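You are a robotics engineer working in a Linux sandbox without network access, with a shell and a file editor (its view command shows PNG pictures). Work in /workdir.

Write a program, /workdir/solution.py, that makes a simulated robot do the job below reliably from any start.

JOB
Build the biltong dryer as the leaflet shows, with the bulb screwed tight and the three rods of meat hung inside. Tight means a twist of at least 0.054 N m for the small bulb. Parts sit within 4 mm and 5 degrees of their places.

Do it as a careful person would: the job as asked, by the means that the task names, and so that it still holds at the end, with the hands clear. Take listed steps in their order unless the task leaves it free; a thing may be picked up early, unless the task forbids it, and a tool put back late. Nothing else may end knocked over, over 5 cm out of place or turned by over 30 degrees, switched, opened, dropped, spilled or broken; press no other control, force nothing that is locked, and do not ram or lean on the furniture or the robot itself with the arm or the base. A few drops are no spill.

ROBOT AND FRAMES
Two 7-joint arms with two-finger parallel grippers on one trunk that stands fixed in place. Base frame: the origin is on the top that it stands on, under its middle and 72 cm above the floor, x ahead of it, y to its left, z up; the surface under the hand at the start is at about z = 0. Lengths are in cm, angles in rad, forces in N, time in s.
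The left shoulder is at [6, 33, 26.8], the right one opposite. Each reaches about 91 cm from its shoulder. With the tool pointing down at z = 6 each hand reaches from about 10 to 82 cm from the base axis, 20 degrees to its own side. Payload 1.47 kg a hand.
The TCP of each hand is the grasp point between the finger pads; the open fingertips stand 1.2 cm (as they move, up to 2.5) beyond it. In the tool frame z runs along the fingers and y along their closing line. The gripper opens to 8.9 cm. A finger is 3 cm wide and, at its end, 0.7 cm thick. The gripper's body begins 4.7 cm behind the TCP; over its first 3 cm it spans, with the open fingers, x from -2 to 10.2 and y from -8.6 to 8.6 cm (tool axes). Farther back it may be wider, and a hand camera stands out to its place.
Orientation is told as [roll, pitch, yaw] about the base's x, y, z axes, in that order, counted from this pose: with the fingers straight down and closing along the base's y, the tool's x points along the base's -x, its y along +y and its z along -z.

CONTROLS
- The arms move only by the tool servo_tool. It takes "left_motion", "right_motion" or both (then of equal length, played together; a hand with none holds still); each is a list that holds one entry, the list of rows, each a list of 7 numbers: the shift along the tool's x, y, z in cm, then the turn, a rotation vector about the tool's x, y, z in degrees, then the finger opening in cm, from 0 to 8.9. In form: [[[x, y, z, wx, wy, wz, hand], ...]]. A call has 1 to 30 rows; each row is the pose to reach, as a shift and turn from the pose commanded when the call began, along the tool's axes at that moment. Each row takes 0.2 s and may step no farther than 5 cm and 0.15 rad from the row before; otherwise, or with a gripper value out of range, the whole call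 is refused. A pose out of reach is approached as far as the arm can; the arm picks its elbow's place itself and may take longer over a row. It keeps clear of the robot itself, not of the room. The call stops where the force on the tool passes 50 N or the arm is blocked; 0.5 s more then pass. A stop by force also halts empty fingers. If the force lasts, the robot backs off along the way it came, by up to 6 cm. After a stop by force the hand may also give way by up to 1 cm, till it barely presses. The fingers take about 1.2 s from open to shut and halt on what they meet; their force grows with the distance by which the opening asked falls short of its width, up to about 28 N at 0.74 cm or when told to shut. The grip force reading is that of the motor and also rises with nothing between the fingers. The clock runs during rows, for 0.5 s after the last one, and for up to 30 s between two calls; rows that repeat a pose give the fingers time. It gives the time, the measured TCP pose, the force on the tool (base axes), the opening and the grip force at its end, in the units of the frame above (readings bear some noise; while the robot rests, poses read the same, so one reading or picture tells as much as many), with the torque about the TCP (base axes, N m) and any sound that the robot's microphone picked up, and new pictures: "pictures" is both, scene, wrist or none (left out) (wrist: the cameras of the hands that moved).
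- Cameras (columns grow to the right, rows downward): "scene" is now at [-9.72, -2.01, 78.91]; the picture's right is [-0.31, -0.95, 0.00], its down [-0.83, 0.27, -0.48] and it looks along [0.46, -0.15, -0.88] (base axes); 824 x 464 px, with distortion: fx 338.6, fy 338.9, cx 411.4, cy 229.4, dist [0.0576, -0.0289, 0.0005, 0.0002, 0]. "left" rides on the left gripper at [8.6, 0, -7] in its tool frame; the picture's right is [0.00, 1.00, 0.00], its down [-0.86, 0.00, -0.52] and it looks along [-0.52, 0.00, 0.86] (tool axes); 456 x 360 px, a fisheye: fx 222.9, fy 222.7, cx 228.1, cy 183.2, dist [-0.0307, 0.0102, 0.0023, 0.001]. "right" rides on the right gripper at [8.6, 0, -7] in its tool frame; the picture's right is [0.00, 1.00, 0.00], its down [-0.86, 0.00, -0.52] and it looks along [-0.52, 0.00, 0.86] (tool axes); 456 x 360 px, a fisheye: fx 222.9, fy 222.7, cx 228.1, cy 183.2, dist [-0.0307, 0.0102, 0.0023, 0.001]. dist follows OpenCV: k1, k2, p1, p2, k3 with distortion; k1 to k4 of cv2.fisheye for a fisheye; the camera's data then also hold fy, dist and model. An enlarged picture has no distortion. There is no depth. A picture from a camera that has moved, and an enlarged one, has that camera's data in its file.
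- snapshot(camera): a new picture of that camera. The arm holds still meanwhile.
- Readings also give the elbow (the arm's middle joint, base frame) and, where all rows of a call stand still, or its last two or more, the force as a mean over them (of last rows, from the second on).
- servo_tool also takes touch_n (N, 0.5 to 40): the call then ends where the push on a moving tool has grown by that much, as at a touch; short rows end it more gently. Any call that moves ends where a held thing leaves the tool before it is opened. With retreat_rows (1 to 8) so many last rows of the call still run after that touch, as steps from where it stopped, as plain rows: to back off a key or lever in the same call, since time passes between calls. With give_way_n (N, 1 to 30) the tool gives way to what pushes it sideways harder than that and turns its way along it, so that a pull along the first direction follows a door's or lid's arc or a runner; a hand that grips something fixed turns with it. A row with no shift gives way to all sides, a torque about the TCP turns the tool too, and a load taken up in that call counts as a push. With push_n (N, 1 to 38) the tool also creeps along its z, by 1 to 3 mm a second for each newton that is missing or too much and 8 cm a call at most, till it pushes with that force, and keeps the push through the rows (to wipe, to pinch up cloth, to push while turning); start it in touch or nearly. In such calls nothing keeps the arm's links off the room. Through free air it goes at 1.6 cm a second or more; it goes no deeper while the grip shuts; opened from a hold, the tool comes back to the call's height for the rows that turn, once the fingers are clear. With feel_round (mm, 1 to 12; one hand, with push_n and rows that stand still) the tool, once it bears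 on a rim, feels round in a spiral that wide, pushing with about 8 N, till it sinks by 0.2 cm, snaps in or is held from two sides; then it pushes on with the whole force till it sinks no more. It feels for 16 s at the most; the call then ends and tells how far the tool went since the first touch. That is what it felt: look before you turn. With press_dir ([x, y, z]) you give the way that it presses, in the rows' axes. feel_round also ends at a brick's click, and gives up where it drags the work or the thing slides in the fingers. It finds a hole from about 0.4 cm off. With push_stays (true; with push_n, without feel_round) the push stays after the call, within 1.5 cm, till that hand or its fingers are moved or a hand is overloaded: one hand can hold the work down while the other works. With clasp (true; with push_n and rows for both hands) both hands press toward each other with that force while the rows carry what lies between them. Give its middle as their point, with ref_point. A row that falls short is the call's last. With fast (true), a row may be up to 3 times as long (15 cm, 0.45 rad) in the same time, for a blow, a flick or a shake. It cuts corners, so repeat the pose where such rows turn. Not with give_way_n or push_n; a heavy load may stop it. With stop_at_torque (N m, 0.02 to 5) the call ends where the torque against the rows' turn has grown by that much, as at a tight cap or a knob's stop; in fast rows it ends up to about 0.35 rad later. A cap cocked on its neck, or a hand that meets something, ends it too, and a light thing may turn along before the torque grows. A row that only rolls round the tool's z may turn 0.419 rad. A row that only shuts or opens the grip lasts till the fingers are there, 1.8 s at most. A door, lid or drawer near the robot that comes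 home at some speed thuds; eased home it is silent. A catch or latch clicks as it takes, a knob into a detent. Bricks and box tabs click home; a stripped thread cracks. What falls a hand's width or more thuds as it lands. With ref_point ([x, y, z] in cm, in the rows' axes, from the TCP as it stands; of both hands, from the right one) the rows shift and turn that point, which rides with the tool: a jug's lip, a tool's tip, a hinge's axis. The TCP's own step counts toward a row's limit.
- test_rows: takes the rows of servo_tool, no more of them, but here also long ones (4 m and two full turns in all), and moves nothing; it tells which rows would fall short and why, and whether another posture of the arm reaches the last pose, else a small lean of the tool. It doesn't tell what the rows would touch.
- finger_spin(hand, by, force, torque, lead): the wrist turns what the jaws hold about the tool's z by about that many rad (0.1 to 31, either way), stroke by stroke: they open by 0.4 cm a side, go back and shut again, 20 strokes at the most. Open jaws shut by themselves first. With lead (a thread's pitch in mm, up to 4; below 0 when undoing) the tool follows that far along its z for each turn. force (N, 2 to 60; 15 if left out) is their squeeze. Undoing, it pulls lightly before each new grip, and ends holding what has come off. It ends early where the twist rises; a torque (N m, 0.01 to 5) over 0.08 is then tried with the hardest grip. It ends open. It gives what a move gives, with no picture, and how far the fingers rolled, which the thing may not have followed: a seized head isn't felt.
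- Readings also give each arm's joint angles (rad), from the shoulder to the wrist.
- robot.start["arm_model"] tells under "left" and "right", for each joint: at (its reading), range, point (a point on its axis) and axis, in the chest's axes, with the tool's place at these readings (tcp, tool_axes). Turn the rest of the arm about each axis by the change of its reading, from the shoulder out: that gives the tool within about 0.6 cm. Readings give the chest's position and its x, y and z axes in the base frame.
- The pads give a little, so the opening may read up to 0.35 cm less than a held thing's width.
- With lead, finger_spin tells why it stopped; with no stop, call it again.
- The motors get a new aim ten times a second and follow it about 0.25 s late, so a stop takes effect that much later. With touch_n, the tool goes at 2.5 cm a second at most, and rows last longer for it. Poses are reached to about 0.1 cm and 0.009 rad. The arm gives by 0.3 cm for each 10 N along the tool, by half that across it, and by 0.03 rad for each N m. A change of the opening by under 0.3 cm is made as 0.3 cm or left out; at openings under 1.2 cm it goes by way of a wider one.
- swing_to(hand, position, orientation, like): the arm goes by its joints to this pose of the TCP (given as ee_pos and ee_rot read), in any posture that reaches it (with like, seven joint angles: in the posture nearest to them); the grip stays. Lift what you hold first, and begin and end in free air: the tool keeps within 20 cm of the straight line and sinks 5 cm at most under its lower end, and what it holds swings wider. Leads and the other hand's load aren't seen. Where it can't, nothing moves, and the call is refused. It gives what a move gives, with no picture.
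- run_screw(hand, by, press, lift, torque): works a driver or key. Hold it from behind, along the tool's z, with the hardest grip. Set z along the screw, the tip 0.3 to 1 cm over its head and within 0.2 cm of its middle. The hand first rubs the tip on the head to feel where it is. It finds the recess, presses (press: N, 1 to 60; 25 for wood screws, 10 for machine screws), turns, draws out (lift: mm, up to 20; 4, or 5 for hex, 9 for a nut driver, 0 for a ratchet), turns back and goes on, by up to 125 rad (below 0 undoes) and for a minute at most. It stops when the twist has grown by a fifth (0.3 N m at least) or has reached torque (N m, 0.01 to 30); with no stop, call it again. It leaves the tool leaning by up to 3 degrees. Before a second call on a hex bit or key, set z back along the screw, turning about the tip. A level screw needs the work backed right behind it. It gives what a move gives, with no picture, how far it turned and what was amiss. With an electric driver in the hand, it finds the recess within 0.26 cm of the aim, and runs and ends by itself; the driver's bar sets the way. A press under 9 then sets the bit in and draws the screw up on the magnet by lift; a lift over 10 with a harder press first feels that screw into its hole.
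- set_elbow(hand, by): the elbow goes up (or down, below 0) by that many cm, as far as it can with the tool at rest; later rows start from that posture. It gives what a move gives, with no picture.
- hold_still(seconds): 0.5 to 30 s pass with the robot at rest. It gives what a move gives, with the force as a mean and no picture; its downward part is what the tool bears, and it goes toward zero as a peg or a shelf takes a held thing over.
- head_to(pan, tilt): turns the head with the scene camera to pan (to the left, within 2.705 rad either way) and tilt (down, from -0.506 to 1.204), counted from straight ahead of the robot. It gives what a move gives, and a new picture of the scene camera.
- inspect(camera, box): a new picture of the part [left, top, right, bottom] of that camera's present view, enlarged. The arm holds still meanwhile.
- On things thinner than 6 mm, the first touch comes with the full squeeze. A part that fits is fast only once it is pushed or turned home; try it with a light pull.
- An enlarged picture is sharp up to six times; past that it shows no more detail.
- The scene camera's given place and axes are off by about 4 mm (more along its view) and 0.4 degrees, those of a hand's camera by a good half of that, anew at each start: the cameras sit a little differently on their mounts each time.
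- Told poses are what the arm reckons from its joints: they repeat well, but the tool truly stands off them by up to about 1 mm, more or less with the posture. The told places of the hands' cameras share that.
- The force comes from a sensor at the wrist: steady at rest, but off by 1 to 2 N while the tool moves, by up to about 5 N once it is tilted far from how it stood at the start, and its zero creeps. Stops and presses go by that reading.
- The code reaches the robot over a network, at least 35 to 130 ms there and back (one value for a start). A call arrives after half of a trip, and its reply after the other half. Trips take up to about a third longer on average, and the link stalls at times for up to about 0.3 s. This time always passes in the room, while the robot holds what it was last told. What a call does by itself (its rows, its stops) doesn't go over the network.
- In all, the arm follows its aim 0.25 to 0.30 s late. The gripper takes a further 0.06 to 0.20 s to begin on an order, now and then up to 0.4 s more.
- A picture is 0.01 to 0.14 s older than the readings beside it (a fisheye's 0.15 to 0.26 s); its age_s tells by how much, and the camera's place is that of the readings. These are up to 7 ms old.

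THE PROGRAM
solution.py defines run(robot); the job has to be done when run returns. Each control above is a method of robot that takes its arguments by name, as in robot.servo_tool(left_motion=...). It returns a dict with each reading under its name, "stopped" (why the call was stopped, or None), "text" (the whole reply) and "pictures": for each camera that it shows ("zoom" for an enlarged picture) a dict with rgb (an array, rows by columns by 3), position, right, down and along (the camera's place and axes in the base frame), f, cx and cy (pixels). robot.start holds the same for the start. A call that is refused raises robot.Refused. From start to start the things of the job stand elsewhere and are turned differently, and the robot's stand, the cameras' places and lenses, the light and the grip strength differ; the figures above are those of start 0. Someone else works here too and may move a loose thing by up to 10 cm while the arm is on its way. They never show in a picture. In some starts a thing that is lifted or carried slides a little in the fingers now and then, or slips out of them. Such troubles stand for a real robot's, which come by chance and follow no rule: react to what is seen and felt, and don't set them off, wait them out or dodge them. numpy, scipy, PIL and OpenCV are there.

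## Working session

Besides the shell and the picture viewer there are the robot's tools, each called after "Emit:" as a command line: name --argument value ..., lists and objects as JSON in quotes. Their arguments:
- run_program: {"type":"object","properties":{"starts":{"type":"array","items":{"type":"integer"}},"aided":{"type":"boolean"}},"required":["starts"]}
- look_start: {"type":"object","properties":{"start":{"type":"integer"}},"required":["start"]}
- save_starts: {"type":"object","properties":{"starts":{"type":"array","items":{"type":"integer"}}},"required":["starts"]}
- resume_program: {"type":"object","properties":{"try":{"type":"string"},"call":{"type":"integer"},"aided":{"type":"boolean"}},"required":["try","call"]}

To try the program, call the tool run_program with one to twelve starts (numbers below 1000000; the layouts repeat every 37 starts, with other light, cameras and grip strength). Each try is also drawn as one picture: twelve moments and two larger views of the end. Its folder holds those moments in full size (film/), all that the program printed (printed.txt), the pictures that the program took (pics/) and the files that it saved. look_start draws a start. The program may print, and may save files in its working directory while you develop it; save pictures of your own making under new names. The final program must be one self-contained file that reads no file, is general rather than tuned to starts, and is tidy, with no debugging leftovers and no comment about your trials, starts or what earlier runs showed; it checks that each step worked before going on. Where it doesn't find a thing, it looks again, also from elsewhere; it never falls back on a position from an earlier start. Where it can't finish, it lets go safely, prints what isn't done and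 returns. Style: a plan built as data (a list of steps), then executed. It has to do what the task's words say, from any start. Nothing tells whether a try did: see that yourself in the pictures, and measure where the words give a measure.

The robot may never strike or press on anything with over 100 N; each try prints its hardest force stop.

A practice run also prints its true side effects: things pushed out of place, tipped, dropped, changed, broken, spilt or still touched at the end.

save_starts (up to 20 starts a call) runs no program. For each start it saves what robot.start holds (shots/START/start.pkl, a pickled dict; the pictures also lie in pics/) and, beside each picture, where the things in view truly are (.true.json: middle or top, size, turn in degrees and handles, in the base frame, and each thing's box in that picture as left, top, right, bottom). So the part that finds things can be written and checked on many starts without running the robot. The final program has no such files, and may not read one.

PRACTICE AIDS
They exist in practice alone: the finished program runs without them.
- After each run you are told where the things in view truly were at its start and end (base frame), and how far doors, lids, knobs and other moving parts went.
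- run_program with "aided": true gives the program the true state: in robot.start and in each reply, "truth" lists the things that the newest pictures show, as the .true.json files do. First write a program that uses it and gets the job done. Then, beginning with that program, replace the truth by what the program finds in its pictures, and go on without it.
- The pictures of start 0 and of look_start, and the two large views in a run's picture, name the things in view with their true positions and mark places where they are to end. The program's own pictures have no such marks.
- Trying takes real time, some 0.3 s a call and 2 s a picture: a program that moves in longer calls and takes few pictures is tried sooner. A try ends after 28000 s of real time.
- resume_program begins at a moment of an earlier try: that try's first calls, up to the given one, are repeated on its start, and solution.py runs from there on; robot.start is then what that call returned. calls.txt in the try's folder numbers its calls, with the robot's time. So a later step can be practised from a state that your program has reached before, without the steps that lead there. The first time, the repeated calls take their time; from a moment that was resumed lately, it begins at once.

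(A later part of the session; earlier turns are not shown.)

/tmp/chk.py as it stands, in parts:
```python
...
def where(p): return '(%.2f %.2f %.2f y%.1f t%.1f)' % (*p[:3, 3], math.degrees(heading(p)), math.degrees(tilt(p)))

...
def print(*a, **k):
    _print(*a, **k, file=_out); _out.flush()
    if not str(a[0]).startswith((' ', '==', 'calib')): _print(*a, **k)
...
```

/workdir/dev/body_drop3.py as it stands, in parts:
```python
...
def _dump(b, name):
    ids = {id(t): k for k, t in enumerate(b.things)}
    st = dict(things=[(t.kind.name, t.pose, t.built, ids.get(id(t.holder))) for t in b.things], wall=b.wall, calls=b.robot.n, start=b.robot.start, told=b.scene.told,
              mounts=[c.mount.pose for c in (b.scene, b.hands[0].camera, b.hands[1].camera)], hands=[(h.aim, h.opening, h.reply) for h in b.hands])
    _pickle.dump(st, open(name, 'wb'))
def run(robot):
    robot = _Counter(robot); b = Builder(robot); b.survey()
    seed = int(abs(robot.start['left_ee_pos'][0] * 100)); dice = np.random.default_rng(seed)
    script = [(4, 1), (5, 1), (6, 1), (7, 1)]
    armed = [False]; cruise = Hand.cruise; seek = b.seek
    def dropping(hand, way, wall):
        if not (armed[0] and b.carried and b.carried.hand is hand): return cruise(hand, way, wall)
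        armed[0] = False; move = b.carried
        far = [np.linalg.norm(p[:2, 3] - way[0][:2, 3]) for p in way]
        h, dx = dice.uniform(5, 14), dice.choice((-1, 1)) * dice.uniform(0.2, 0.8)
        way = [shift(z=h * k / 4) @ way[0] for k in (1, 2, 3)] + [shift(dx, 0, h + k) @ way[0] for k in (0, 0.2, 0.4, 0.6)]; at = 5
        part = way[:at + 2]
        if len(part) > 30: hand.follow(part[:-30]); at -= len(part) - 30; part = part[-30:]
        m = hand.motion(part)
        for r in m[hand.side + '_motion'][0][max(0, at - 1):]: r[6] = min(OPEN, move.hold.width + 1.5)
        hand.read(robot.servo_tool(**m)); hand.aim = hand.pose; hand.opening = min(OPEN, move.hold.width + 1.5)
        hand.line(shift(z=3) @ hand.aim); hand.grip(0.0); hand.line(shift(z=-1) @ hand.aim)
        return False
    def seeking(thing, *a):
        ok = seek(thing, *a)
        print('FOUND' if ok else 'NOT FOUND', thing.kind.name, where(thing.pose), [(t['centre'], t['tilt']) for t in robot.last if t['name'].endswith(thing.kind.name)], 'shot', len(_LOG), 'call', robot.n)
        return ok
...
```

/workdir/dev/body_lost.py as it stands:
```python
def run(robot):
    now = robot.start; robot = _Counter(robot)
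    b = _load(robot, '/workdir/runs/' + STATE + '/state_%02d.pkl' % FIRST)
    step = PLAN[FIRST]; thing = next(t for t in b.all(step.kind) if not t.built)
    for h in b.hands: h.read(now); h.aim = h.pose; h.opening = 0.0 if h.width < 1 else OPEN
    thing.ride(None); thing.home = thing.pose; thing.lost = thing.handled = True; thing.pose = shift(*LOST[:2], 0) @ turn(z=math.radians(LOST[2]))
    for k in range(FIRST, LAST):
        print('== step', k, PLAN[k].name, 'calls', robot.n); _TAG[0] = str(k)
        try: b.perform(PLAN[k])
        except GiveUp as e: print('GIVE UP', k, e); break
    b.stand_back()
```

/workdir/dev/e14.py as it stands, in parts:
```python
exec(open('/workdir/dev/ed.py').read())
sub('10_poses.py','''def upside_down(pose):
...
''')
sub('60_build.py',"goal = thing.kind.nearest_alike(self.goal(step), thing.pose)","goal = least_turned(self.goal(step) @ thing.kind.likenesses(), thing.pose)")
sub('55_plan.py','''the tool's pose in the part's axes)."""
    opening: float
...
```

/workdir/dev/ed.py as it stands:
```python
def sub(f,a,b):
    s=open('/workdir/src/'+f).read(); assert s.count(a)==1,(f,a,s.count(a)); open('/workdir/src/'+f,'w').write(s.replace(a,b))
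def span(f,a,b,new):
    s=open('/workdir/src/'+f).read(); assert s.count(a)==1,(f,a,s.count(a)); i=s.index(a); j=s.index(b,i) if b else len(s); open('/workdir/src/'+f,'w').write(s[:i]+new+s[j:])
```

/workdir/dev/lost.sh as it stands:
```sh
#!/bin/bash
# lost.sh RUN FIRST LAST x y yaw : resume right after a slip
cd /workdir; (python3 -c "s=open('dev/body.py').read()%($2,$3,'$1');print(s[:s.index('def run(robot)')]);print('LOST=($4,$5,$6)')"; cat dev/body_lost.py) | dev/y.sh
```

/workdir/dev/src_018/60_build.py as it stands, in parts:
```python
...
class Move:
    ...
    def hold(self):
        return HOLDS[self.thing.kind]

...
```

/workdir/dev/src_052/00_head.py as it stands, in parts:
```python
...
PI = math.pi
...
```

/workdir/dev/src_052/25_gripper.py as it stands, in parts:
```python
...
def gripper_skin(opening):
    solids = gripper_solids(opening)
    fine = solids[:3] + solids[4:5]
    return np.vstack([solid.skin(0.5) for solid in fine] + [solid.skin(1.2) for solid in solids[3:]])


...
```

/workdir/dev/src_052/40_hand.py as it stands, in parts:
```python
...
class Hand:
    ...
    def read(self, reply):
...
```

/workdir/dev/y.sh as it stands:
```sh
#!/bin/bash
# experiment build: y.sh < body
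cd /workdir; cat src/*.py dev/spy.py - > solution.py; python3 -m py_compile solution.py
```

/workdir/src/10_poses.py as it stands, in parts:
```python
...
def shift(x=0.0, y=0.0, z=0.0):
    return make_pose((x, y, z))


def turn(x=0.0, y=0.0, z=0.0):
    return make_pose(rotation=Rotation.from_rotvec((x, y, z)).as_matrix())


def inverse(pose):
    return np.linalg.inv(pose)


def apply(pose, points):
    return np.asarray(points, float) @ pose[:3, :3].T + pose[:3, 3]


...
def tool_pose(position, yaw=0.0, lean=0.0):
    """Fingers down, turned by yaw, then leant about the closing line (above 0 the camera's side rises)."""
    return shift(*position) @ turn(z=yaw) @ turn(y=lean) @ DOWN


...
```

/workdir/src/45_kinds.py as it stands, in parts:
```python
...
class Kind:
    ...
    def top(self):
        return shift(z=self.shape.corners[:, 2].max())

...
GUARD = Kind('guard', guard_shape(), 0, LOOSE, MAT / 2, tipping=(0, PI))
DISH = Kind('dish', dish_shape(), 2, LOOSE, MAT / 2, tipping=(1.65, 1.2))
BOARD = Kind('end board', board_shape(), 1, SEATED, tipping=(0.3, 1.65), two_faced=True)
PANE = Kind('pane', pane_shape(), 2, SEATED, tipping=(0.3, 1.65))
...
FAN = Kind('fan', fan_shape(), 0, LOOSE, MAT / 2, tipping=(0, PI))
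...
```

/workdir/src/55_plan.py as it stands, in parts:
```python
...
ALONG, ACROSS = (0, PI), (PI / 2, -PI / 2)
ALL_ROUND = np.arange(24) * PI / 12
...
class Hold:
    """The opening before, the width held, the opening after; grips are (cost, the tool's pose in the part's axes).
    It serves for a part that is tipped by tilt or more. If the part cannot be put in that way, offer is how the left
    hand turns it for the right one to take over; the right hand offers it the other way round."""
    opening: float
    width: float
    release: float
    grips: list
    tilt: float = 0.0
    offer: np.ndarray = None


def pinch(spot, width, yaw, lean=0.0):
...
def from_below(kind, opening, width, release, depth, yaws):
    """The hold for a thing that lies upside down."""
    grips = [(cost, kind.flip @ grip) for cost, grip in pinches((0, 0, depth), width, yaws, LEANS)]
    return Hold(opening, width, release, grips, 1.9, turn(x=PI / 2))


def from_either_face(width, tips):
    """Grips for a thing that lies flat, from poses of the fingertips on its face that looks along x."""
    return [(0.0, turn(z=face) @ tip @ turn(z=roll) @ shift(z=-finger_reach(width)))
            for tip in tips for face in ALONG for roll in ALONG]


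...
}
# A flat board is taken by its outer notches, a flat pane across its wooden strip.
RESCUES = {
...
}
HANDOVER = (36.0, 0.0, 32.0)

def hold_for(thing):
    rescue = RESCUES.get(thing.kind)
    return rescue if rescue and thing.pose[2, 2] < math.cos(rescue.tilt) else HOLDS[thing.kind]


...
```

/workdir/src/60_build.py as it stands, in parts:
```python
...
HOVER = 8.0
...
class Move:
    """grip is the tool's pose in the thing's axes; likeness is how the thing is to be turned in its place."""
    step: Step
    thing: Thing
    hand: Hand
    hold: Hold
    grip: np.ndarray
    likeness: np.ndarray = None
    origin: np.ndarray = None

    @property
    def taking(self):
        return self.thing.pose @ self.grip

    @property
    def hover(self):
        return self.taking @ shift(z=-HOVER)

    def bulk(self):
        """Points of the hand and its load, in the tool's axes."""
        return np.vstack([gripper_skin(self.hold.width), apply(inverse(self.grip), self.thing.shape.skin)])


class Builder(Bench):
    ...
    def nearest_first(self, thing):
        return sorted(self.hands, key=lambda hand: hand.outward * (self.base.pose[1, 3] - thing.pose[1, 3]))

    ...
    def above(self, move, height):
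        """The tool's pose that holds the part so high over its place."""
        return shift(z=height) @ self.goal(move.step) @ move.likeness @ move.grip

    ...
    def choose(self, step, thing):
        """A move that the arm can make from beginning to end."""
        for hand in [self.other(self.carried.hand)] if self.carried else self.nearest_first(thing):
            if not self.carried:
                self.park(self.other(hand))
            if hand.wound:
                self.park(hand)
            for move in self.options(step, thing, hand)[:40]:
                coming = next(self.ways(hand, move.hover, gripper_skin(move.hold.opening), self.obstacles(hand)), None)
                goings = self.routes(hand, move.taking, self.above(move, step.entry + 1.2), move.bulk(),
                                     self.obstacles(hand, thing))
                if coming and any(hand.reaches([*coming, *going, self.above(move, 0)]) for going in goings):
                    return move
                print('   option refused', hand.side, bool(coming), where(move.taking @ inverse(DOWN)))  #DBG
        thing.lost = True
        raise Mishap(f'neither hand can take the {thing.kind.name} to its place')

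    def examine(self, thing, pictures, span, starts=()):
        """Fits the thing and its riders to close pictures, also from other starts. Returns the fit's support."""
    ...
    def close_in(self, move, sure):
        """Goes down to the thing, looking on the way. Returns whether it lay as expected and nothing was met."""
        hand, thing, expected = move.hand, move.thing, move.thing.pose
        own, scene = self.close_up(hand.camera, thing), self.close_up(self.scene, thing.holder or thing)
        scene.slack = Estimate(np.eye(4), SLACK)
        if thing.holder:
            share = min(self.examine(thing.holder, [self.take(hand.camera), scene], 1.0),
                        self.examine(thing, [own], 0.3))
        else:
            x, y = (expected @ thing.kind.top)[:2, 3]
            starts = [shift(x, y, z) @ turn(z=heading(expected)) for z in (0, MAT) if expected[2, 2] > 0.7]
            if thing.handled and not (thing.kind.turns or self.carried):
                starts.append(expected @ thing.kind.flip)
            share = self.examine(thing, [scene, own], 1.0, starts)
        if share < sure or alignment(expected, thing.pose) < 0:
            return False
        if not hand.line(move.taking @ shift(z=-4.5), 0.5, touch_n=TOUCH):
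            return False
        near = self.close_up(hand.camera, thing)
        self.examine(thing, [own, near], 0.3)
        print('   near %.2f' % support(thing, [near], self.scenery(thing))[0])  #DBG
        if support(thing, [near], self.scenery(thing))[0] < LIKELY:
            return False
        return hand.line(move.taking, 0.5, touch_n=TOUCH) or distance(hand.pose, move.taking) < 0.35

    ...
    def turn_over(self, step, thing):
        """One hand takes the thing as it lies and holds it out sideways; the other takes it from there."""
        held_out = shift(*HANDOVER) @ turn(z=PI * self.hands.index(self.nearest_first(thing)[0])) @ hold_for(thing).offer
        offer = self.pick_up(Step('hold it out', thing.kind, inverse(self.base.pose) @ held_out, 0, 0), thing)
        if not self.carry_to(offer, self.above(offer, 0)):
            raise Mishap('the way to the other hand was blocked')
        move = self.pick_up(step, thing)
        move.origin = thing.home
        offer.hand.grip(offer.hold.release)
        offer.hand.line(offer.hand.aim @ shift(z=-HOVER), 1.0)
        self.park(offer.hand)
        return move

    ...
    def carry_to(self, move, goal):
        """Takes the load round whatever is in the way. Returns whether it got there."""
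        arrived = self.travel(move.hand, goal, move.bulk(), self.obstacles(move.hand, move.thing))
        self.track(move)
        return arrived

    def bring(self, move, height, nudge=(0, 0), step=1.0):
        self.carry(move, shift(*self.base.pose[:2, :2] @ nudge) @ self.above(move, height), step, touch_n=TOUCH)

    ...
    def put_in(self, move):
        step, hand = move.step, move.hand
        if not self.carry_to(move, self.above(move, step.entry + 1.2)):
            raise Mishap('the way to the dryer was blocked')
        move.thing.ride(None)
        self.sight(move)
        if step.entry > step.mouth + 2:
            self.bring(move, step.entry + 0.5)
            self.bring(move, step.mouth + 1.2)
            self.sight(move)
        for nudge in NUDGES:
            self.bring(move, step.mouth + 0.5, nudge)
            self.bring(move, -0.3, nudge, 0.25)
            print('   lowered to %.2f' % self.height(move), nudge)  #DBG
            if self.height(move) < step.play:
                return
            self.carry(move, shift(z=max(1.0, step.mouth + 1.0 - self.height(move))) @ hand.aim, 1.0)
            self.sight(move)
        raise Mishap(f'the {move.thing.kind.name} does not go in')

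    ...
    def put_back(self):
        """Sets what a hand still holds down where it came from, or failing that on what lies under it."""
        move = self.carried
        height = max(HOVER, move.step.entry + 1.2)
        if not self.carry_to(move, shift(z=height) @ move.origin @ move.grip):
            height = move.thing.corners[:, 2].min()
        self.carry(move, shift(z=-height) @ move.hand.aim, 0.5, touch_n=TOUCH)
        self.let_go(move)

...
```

Emit:
resume_program --try "046_start116" --call 230

```text
start 116: the program ran to its end; ended at 577 s after 50 calls; force stops 0; side effects: none; picture: runs/053_start116/film.png
truly, at the start (base frame, cm): dryer base middle [31.1, -8.5, 2.2], turned -90.0 degrees; bulb guard middle [33.3, 17.0, 4.0], turned -90.0 degrees; drip dish middle [24.6, 43.0, 1.9], turned -56.0 degrees; end board middle [48.1, 28.0, 8.1], turned -180.0 degrees; window pane middle [39.5, 28.0, 7.4], turned -90.0 degrees; drip dish middle [17.0, 22.7, 1.3], turned -11.0 degrees; end board middle [52.7, 28.0, 8.1], turned -180.0 degrees; window pane middle [43.7, 28.0, 7.4], turned -90.0 degrees; rod of biltong middle [45.9, -50.5, 8.6], turned -104.0 degrees; rod of biltong middle [49.9, -51.6, 8.6], turned -104.0 degrees; rod of biltong middle [54.0, -52.6, 8.6], turned -104.0 degrees; dryer lid middle [34.2, -51.1, 2.3], turned -99.0 degrees; round fan middle [34.7, 36.1, 2.2], turned -88.0 degrees; small bulb middle [34.1, 24.0, 3.3], turned -90.0 degrees; biltong dryer leaflet middle [53.5, -8.5, 13.3], turned -90.0 degrees; panel rack middle [38.5, 28.0, 1.6], turned -90.0 degrees
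truly, at the end (base frame, cm): dryer base middle [31.0, -8.3, 2.2], turned -90.0 degrees; bulb guard middle [31.2, -8.3, 5.7], turned -120.0 degrees; drip dish middle [31.3, -15.1, 2.3], turned -90.0 degrees; end board middle [31.1, -19.9, 8.4], turned 90.0 degrees; window pane middle [39.5, 28.1, 7.4], turned -90.0 degrees; drip dish middle [31.1, -1.6, 2.3], turned -91.0 degrees; end board middle [31.2, 3.2, 8.4], turned -90.0 degrees; window pane middle [43.7, 28.0, 7.4], turned -90.0 degrees; rod of biltong middle [45.9, -50.5, 8.6], turned -104.0 degrees; rod of biltong middle [49.9, -51.6, 8.6], turned -104.0 degrees; rod of biltong middle [54.0, -52.6, 8.6], turned -104.0 degrees; dryer lid middle [34.2, -51.1, 2.3], turned -99.0 degrees; round fan middle [34.7, 36.1, 2.2], turned -88.0 degrees; rod stand middle [41.0, -49.3, 7.1], turned -104.0 degrees; panel rack middle [38.5, 28.0, 1.6], turned -90.0 degrees
```

```bash
cd /workdir && grep -v "cand" runs/053_start116/log.txt | cut -c1-190 | head -70; dev/lost.sh 040_start105 7 8 43.75 22.82 0.4
```

```text
== step 5 stand the left board in its slot calls 201
  take left (38.13 -0.06 6.73 y102.3 t33.5) put (31.20 5.53 16.02 y90.0 t45.7)
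   elbow left [20.4  16.   46.61] 0.148 None
   examine end board 0.91 (34.71 13.81 1.71 y101.0 t79.3) -> (34.65 13.78 1.65 y100.9 t78.6) 7
   examine end board 0.90 (34.65 13.78 1.65 y100.9 t78.6) -> (34.65 13.79 1.66 y100.8 t78.6) 9
   near 0.95
   gripped 536.4 [38.09, 0.02, 6.83] F [-0.2, 0.4, -0.9] T [0.02, 0.02, -0.04] w 5.48   
   examine end board 0.74 (34.65 13.79 1.66 y100.8 t78.6) -> (34.69 13.83 1.62 y100.6 t78.6) 10
   base 0.70 (31.19 -8.37 -0.03 y-0.0 t0.1)
    load 0 0 0.42 [ 0.169 -0.002 -0.491  0.002 -0.026 -0.003]
    load 2 0 0.31 [-0.609  0.004  2.075 -0.004 -0.05   0.003]
    load 0.6 0.3 0.91 [-0.893 -0.018  0.932  0.003  0.646 -0.001]
    load 0.6 -0.3 0.40 [ 0.336 -0.005 -0.531  0.001 -0.081 -0.001]
    load 0.6 0.6 0.93 [-0.912 -0.021  1.004  0.002  0.647 -0.001]
    load 0.6 -0.6 0.34 [ 0.933 -0.006 -1.065 -0.002 -0.416 -0.005]
   sight (31.17 -8.35 -0.02 y0.0 t0.1) held 0.87 [-0.92  -0.031  1.002  0.002  0.646 -0.001] ['0.96', '0.87', '0.97'] 11
   stop 554.4 [31.24, 4.67, 19.5] F [-0.2, -0.3, -0.9] T [0.06, 0.0, 0.0] w 5.48 the force on the tool changed by as much  
   stop 555.6 [31.25, 4.62, 19.49] F [-0.4, -0.4, 0.0] T [0.02, -0.05, 0.0] w 5.48 the force on the tool changed by as much  
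   lowered to 2.48 (0, 0)
   base 0.77 (31.21 -8.37 -0.00 y-0.1 t0.1)
    load 0 0 0.95 [-0.178  0.019  0.065 -0.004  0.093  0.001]
   sight (31.20 -8.35 0.00 y-0.0 t0.1) held 0.95 [-0.164  0.011  0.077 -0.004  0.093  0.   ] ['0.98', '0.96', '0.95'] 14
   stop 562.5 [31.19, 4.44, 17.24] F [-0.3, -0.3, 0.1] T [-0.01, -0.02, -0.03] w 5.48 the force on the tool changed by as much  
   lowered to -0.02 (0, 0)
   base 0.83 (31.20 -8.34 0.01 y-0.1 t0.1)
   examine end board 0.94 0.94 (31.21 3.17 1.08 y89.9 t0.1) -> (31.19 3.19 1.03 y89.7 t0.0) 19
   planned 0.94 [ 0.022  0.018 -0.048  0.001  0.002 -0.003]
   placed [ 0.022  0.018 -0.048  0.001  0.002 -0.003]
```

Emit:
resume_program --try "040_start105" --call 630

```text
start 105: the program ran to its end; ended at 902 s after 99 calls; force stops 0; side effects: none; picture: runs/054_start105/film.png
truly, at the start (base frame, cm): dryer base middle [31.0, -13.5, 2.2], turned -90.0 degrees; bulb guard middle [65.2, 15.6, 3.3], turned -138.0 degrees; drip dish middle [22.3, 38.7, 1.8], turned -52.0 degrees; end board middle [48.1, 23.0, 8.1], turned 180.0 degrees; window pane middle [39.5, 23.0, 7.4], turned -90.0 degrees; drip dish middle [25.7, 27.6, 2.0], turned -76.0 degrees; end board middle [52.7, 23.0, 8.1], turned 180.0 degrees; window pane middle [43.7, 23.0, 7.4], turned -90.0 degrees; rod of biltong middle [43.3, -51.2, 8.6], turned -91.0 degrees; rod of biltong middle [47.5, -51.3, 8.6], turned -91.0 degrees; rod of biltong middle [51.7, -51.4, 8.6], turned -91.0 degrees; dryer lid middle [27.7, -56.2, 2.3], turned 118.0 degrees; round fan middle [12.6, 16.9, 1.5], turned -180.0 degrees; small bulb middle [34.1, 19.0, 3.3], turned -90.0 degrees; biltong dryer leaflet middle [53.5, -13.5, 13.3], turned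 -90.0 degrees; panel rack middle [38.5, 23.0, 1.6], turned -90.0 degrees
truly, at the end (base frame, cm): dryer base middle [31.0, -13.4, 2.2], turned -90.0 degrees; bulb guard middle [31.1, -13.5, 5.7], turned 176.0 degrees; drip dish middle [31.1, -20.3, 2.3], turned -90.0 degrees; end board middle [31.2, -24.9, 8.4], turned 90.0 degrees; window pane middle [36.7, -13.4, 9.1], turned -90.0 degrees; drip dish middle [31.2, -6.7, 2.3], turned -90.0 degrees; end board middle [31.2, -1.9, 8.4], turned -90.0 degrees; window pane middle [25.7, -13.4, 9.1], turned -90.0 degrees; rod of biltong middle [43.3, -51.2, 8.6], turned -91.0 degrees; rod of biltong middle [47.5, -51.3, 8.6], turned -91.0 degrees; rod of biltong middle [51.7, -51.4, 8.6], turned -91.0 degrees; dryer lid middle [27.7, -56.2, 2.3], turned 118.0 degrees; round fan middle [12.6, 16.9, 1.5], turned -180.0 degrees; rod stand middle [38.3, -51.1, 7.1], turned -91.0 degrees; panel rack middle [38.5, 23.0, 1.6], turned -90.0 degrees
slide the near pane down its grooves: the pane was not where it had been
```

```bash
cd /workdir && grep -v "cand" runs/054_start105/log.txt | cut -c1-190 | head -70
```

```text
== step 7 slide the near pane down its grooves calls 616
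  take left (55.74 27.11 9.13 y-89.8 t12.5) put (40.50 2.55 44.66 y180.0 t90.0)
   examine pane 0.62 (43.95 22.54 3.93 y-0.1 t77.5) -> (45.02 23.38 6.33 y2.8 t100.7) 7
   examine pane 0.65 (45.02 23.38 6.33 y2.8 t100.7) -> (46.01 23.79 7.83 y0.2 t110.3) 9
   near 0.79
   gripped 749.5 [58.75, 28.49, 5.77] F [0.4, 1.1, 0.7] T [-0.1, -0.06, 0.05] w 0.0 the held thing left the tool; the comman  
   examine pane 0.51 (46.01 23.79 7.83 y0.2 t110.3) -> (45.96 23.85 8.88 y1.3 t99.4) 10
   failed 751.4 [58.74, 28.49, 5.77] F [-0.3, 0.9, 0.0] T [-0.1, -0.04, 0.04] w 2.8   
slide the near pane down its grooves: the pane was not where it had been
   elbow left [11.38 32.1  56.07] 0.499 None
   elbow left [ 3.29 28.51 56.1 ] 0.504 None
  take left (57.21 18.48 5.86 y-86.6 t1.3) put (31.50 2.55 44.66 y180.0 t90.0)
   elbow left [21.3  34.53 52.29] 0.641 None
   examine pane 0.90 (44.25 22.22 3.59 y3.2 t91.3) -> (44.31 22.15 3.34 y3.5 t90.3) 17
   examine pane 0.77 (44.31 22.15 3.34 y3.5 t90.3) -> (44.32 22.13 3.33 y3.6 t90.0) 19
   near 0.67
   gripped 824.6 [57.23, 18.36, 5.93] F [-0.9, 0.1, 0.9] T [-0.05, -0.1, 0.0] w 1.44   
   examine pane 0.68 (44.32 22.13 3.33 y3.6 t90.0) -> (44.27 21.90 3.37 y4.0 t90.4) 20
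  take right (36.10 0.10 45.18 y-179.6 t0.1) put (25.57 -13.46 15.46 y-89.9 t0.3)
   elbow right [ 14.81 -25.99  54.42] 0.6 None
   examine pane 0.80 0.57 0.49 (36.10 0.09 32.10 y-89.6 t0.1) -> (36.19 -0.02 32.06 y-89.5 t0.2) 21
   examine pane 0.79 (36.19 -0.02 32.06 y-89.5 t0.2) -> (36.22 0.02 32.06 y-89.2 t0.0) 23
   near 0.86
   gripped 848.7 [36.22, 0.05, 45.16] F [0.3, 0.9, 1.0] T [0.02, 0.01, -0.02] w 0.76   
   examine pane 0.67 (36.22 0.02 32.06 y-89.2 t0.0) -> (36.22 -0.00 32.05 y-89.2 t0.0) 24
   elbow left [-10.09  29.01  51.49] 0.185 None
   base 0.74 (31.11 -13.48 -0.03 y0.2 t0.2)
    load 0 0 0.80 [-0.072 -0.007 -0.01   0.006 -0.009  0.001]
   sight (31.10 -13.48 -0.03 y0.2 t0.2) held 0.80 [-0.107  0.002 -0.005  0.006 -0.009  0.001] ['0.69', '0.87', '0.95'] 25
   stop 883.5 [25.71, -13.37, 15.5] F [0.0, -0.6, 1.0] T [0.09, 0.02, -0.07] w 0.76 the force on the tool changed by as much  
   lowered to 0.03 (0, 0)
   base 0.72 (31.11 -13.46 -0.07 y0.2 t0.2)
   examine pane 0.79 0.79 (25.62 -13.48 2.35 y0.2 t0.2) -> (25.55 -13.49 2.47 y0.2 t0.7) 30
   planned 0.79 [-0.08   0.032  0.025 -0.     0.007  0.   ]
   placed [-0.08   0.032  0.025 -0.     0.007  0.   ]
```

```bash
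cd /workdir && cat > dev/e15.py <<'E'
exec(open('/workdir/dev/ed.py').read())
sub('55_plan.py','''the right hand offers it the other way round."""''','''the right hand offers it the other way round. In a hold that swivels,
    the part may turn about the closing line under its own weight."""''')
sub('55_plan.py','''    offer: np.ndarray = None
''','''    offer: np.ndarray = None
    swivels: bool = False
''')
span('55_plan.py','# A flat board is taken','HANDOVER =','''IN_NOTCHES = [tool_pose((0.7, 0, 13.45), 0, 0.8), tool_pose((0.85, 0, 13.35), 0, 0.65)]
ACROSS_STRIP = [shift(0.05, y, 12.66) @ turn(y=PI / 2) @ tool_pose((0, 0, 0), PI / 2) for y in (-4.5, 4.5)]
RESCUES = {
    GUARD: from_below(GUARD, 7.2, 5.05, 6.5, 4.4, ALL_ROUND),
    DISH: from_below(DISH, 7.6, 5.55, 7.0, 0.8, ALONG),
    FAN: from_below(FAN, 6.5, 4.3, 5.8, 1.85, ALL_ROUND),
    BOARD: Hold(5.72, 5.48, 5.8, from_either_face(5.48, IN_NOTCHES), 1.1, swivels=True),
    PANE: Hold(2.8, 1.48, 2.6, from_either_face(1.48, ACROSS_STRIP), 1.1, turn(z=PI / 2)),
}
''')
sub('60_build.py','''        return np.vstack([gripper_skin(self.hold.width), apply(inverse(self.grip), self.thing.shape.skin)])
''','''        swings = np.linspace(-PI / 2, PI / 2, 7) if self.hold.swivels else [0.0]
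        loads = [apply(turn(y=swing) @ inverse(self.grip), self.thing.shape.skin) for swing in swings]
        return np.vstack([gripper_skin(self.hold.width), *loads])
''')
sub('60_build.py','''    def bulk(self):''','''    @property
    def entry(self):
        return self.step.entry + HOVER * self.hold.swivels

    def bulk(self):''')
sub('60_build.py',"self.above(move, step.entry + 1.2), move.bulk(),","self.above(move, move.entry + 1.2), move.bulk(),")
sub('60_build.py',"if not self.carry_to(move, self.above(move, step.entry + 1.2)):","if not self.carry_to(move, self.above(move, move.entry + 1.2)):")
sub('60_build.py','''        if step.entry > step.mouth + 2:
            self.bring(move, step.entry + 0.5)''','''        if move.entry > step.mouth + 2:
            self.bring(move, move.entry + 0.5)''')
sub('60_build.py',"height = max(HOVER, move.step.entry + 1.2)","height = max(HOVER, move.entry + 1.2)")
sub('60_build.py','''            share = self.examine(thing, [scene, own], 1.0, starts)
''','''            if expected[2, 2] < 0.7 and thing.kind.turns:
                starts += [expected @ hinge @ turn(y=angle) @ inverse(hinge)
                           for hinge in (np.eye(4), thing.kind.top) for angle in (-0.22, 0.22)]
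            share = self.examine(thing, [scene, own], 1.0, starts)
''')
sub('60_build.py','''        held_out = shift(*HANDOVER) @ turn(z=PI * self.hands.index(self.nearest_first(thing)[0])) @ hold_for(thing).offer
''','''        side = self.hands.index(self.nearest_first(thing)[0])
        held_out = shift(*HANDOVER) @ turn(z=side * PI) @ hold_for(thing).offer
''')
E
python3 dev/e15.py; python3 - <<'E'
s=open('/workdir/dev/body_drop3.py').read()
a=s.index("        h, dx = dice"); b=s.index("        part = way[:at + 2]")
s=s[:a]+'''        if dice.random() < 0.35:
            h, dx = dice.uniform(10, 15), dice.choice((-1, 1)) * dice.uniform(0.2, 0.8)
            way = [shift(z=h * k / 4) @ way[0] for k in (1, 2, 3)] + [shift(dx, 0, h + k) @ way[0] for k in (0, 0.2, 0.4, 0.6)]; at = 5
        else:
            moving = [k for k in range(len(way) - 2) if far[k] > 1.5]; at = int(dice.choice(moving))
        print('DROP', move.thing.kind.name, where(way[at] @ inverse(move.grip)), 'call', robot.n)
'''+s[b:]
s=s.replace("            return\n            b.things","            return\n            b.things")
s=s.replace("[(t['centre'], t['tilt']) for t in robot.last if t['name'].endswith(thing.kind.name)]","[(t['centre'], t['yaw'], t['tilt']) for t in robot.last if t['name'].endswith(thing.kind.name)]")
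s=s.replace("print('FOUND' if ok else 'NOT FOUND', thing.kind.name, where(thing.pose),","print(' FOUND' if ok else ' NOT FOUND', thing.kind.name, where(thing.pose), np.round(apply(thing.pose, thing.kind.top[:3, 3] / 2), 1),")
s=s.replace("script = [(4, 1), (5, 1), (6, 1), (7, 1)]","script = [(4, 1), (5, 1), (6, 1), (7, 1)] if seed % 2 else [(4, 0), (5, 0), (6, 1), (7, 1)]")
open('/workdir/dev/body_drop4.py','w').write(s)
E
dev/y.sh < dev/body_drop4.py
```

```text
(no output)
```

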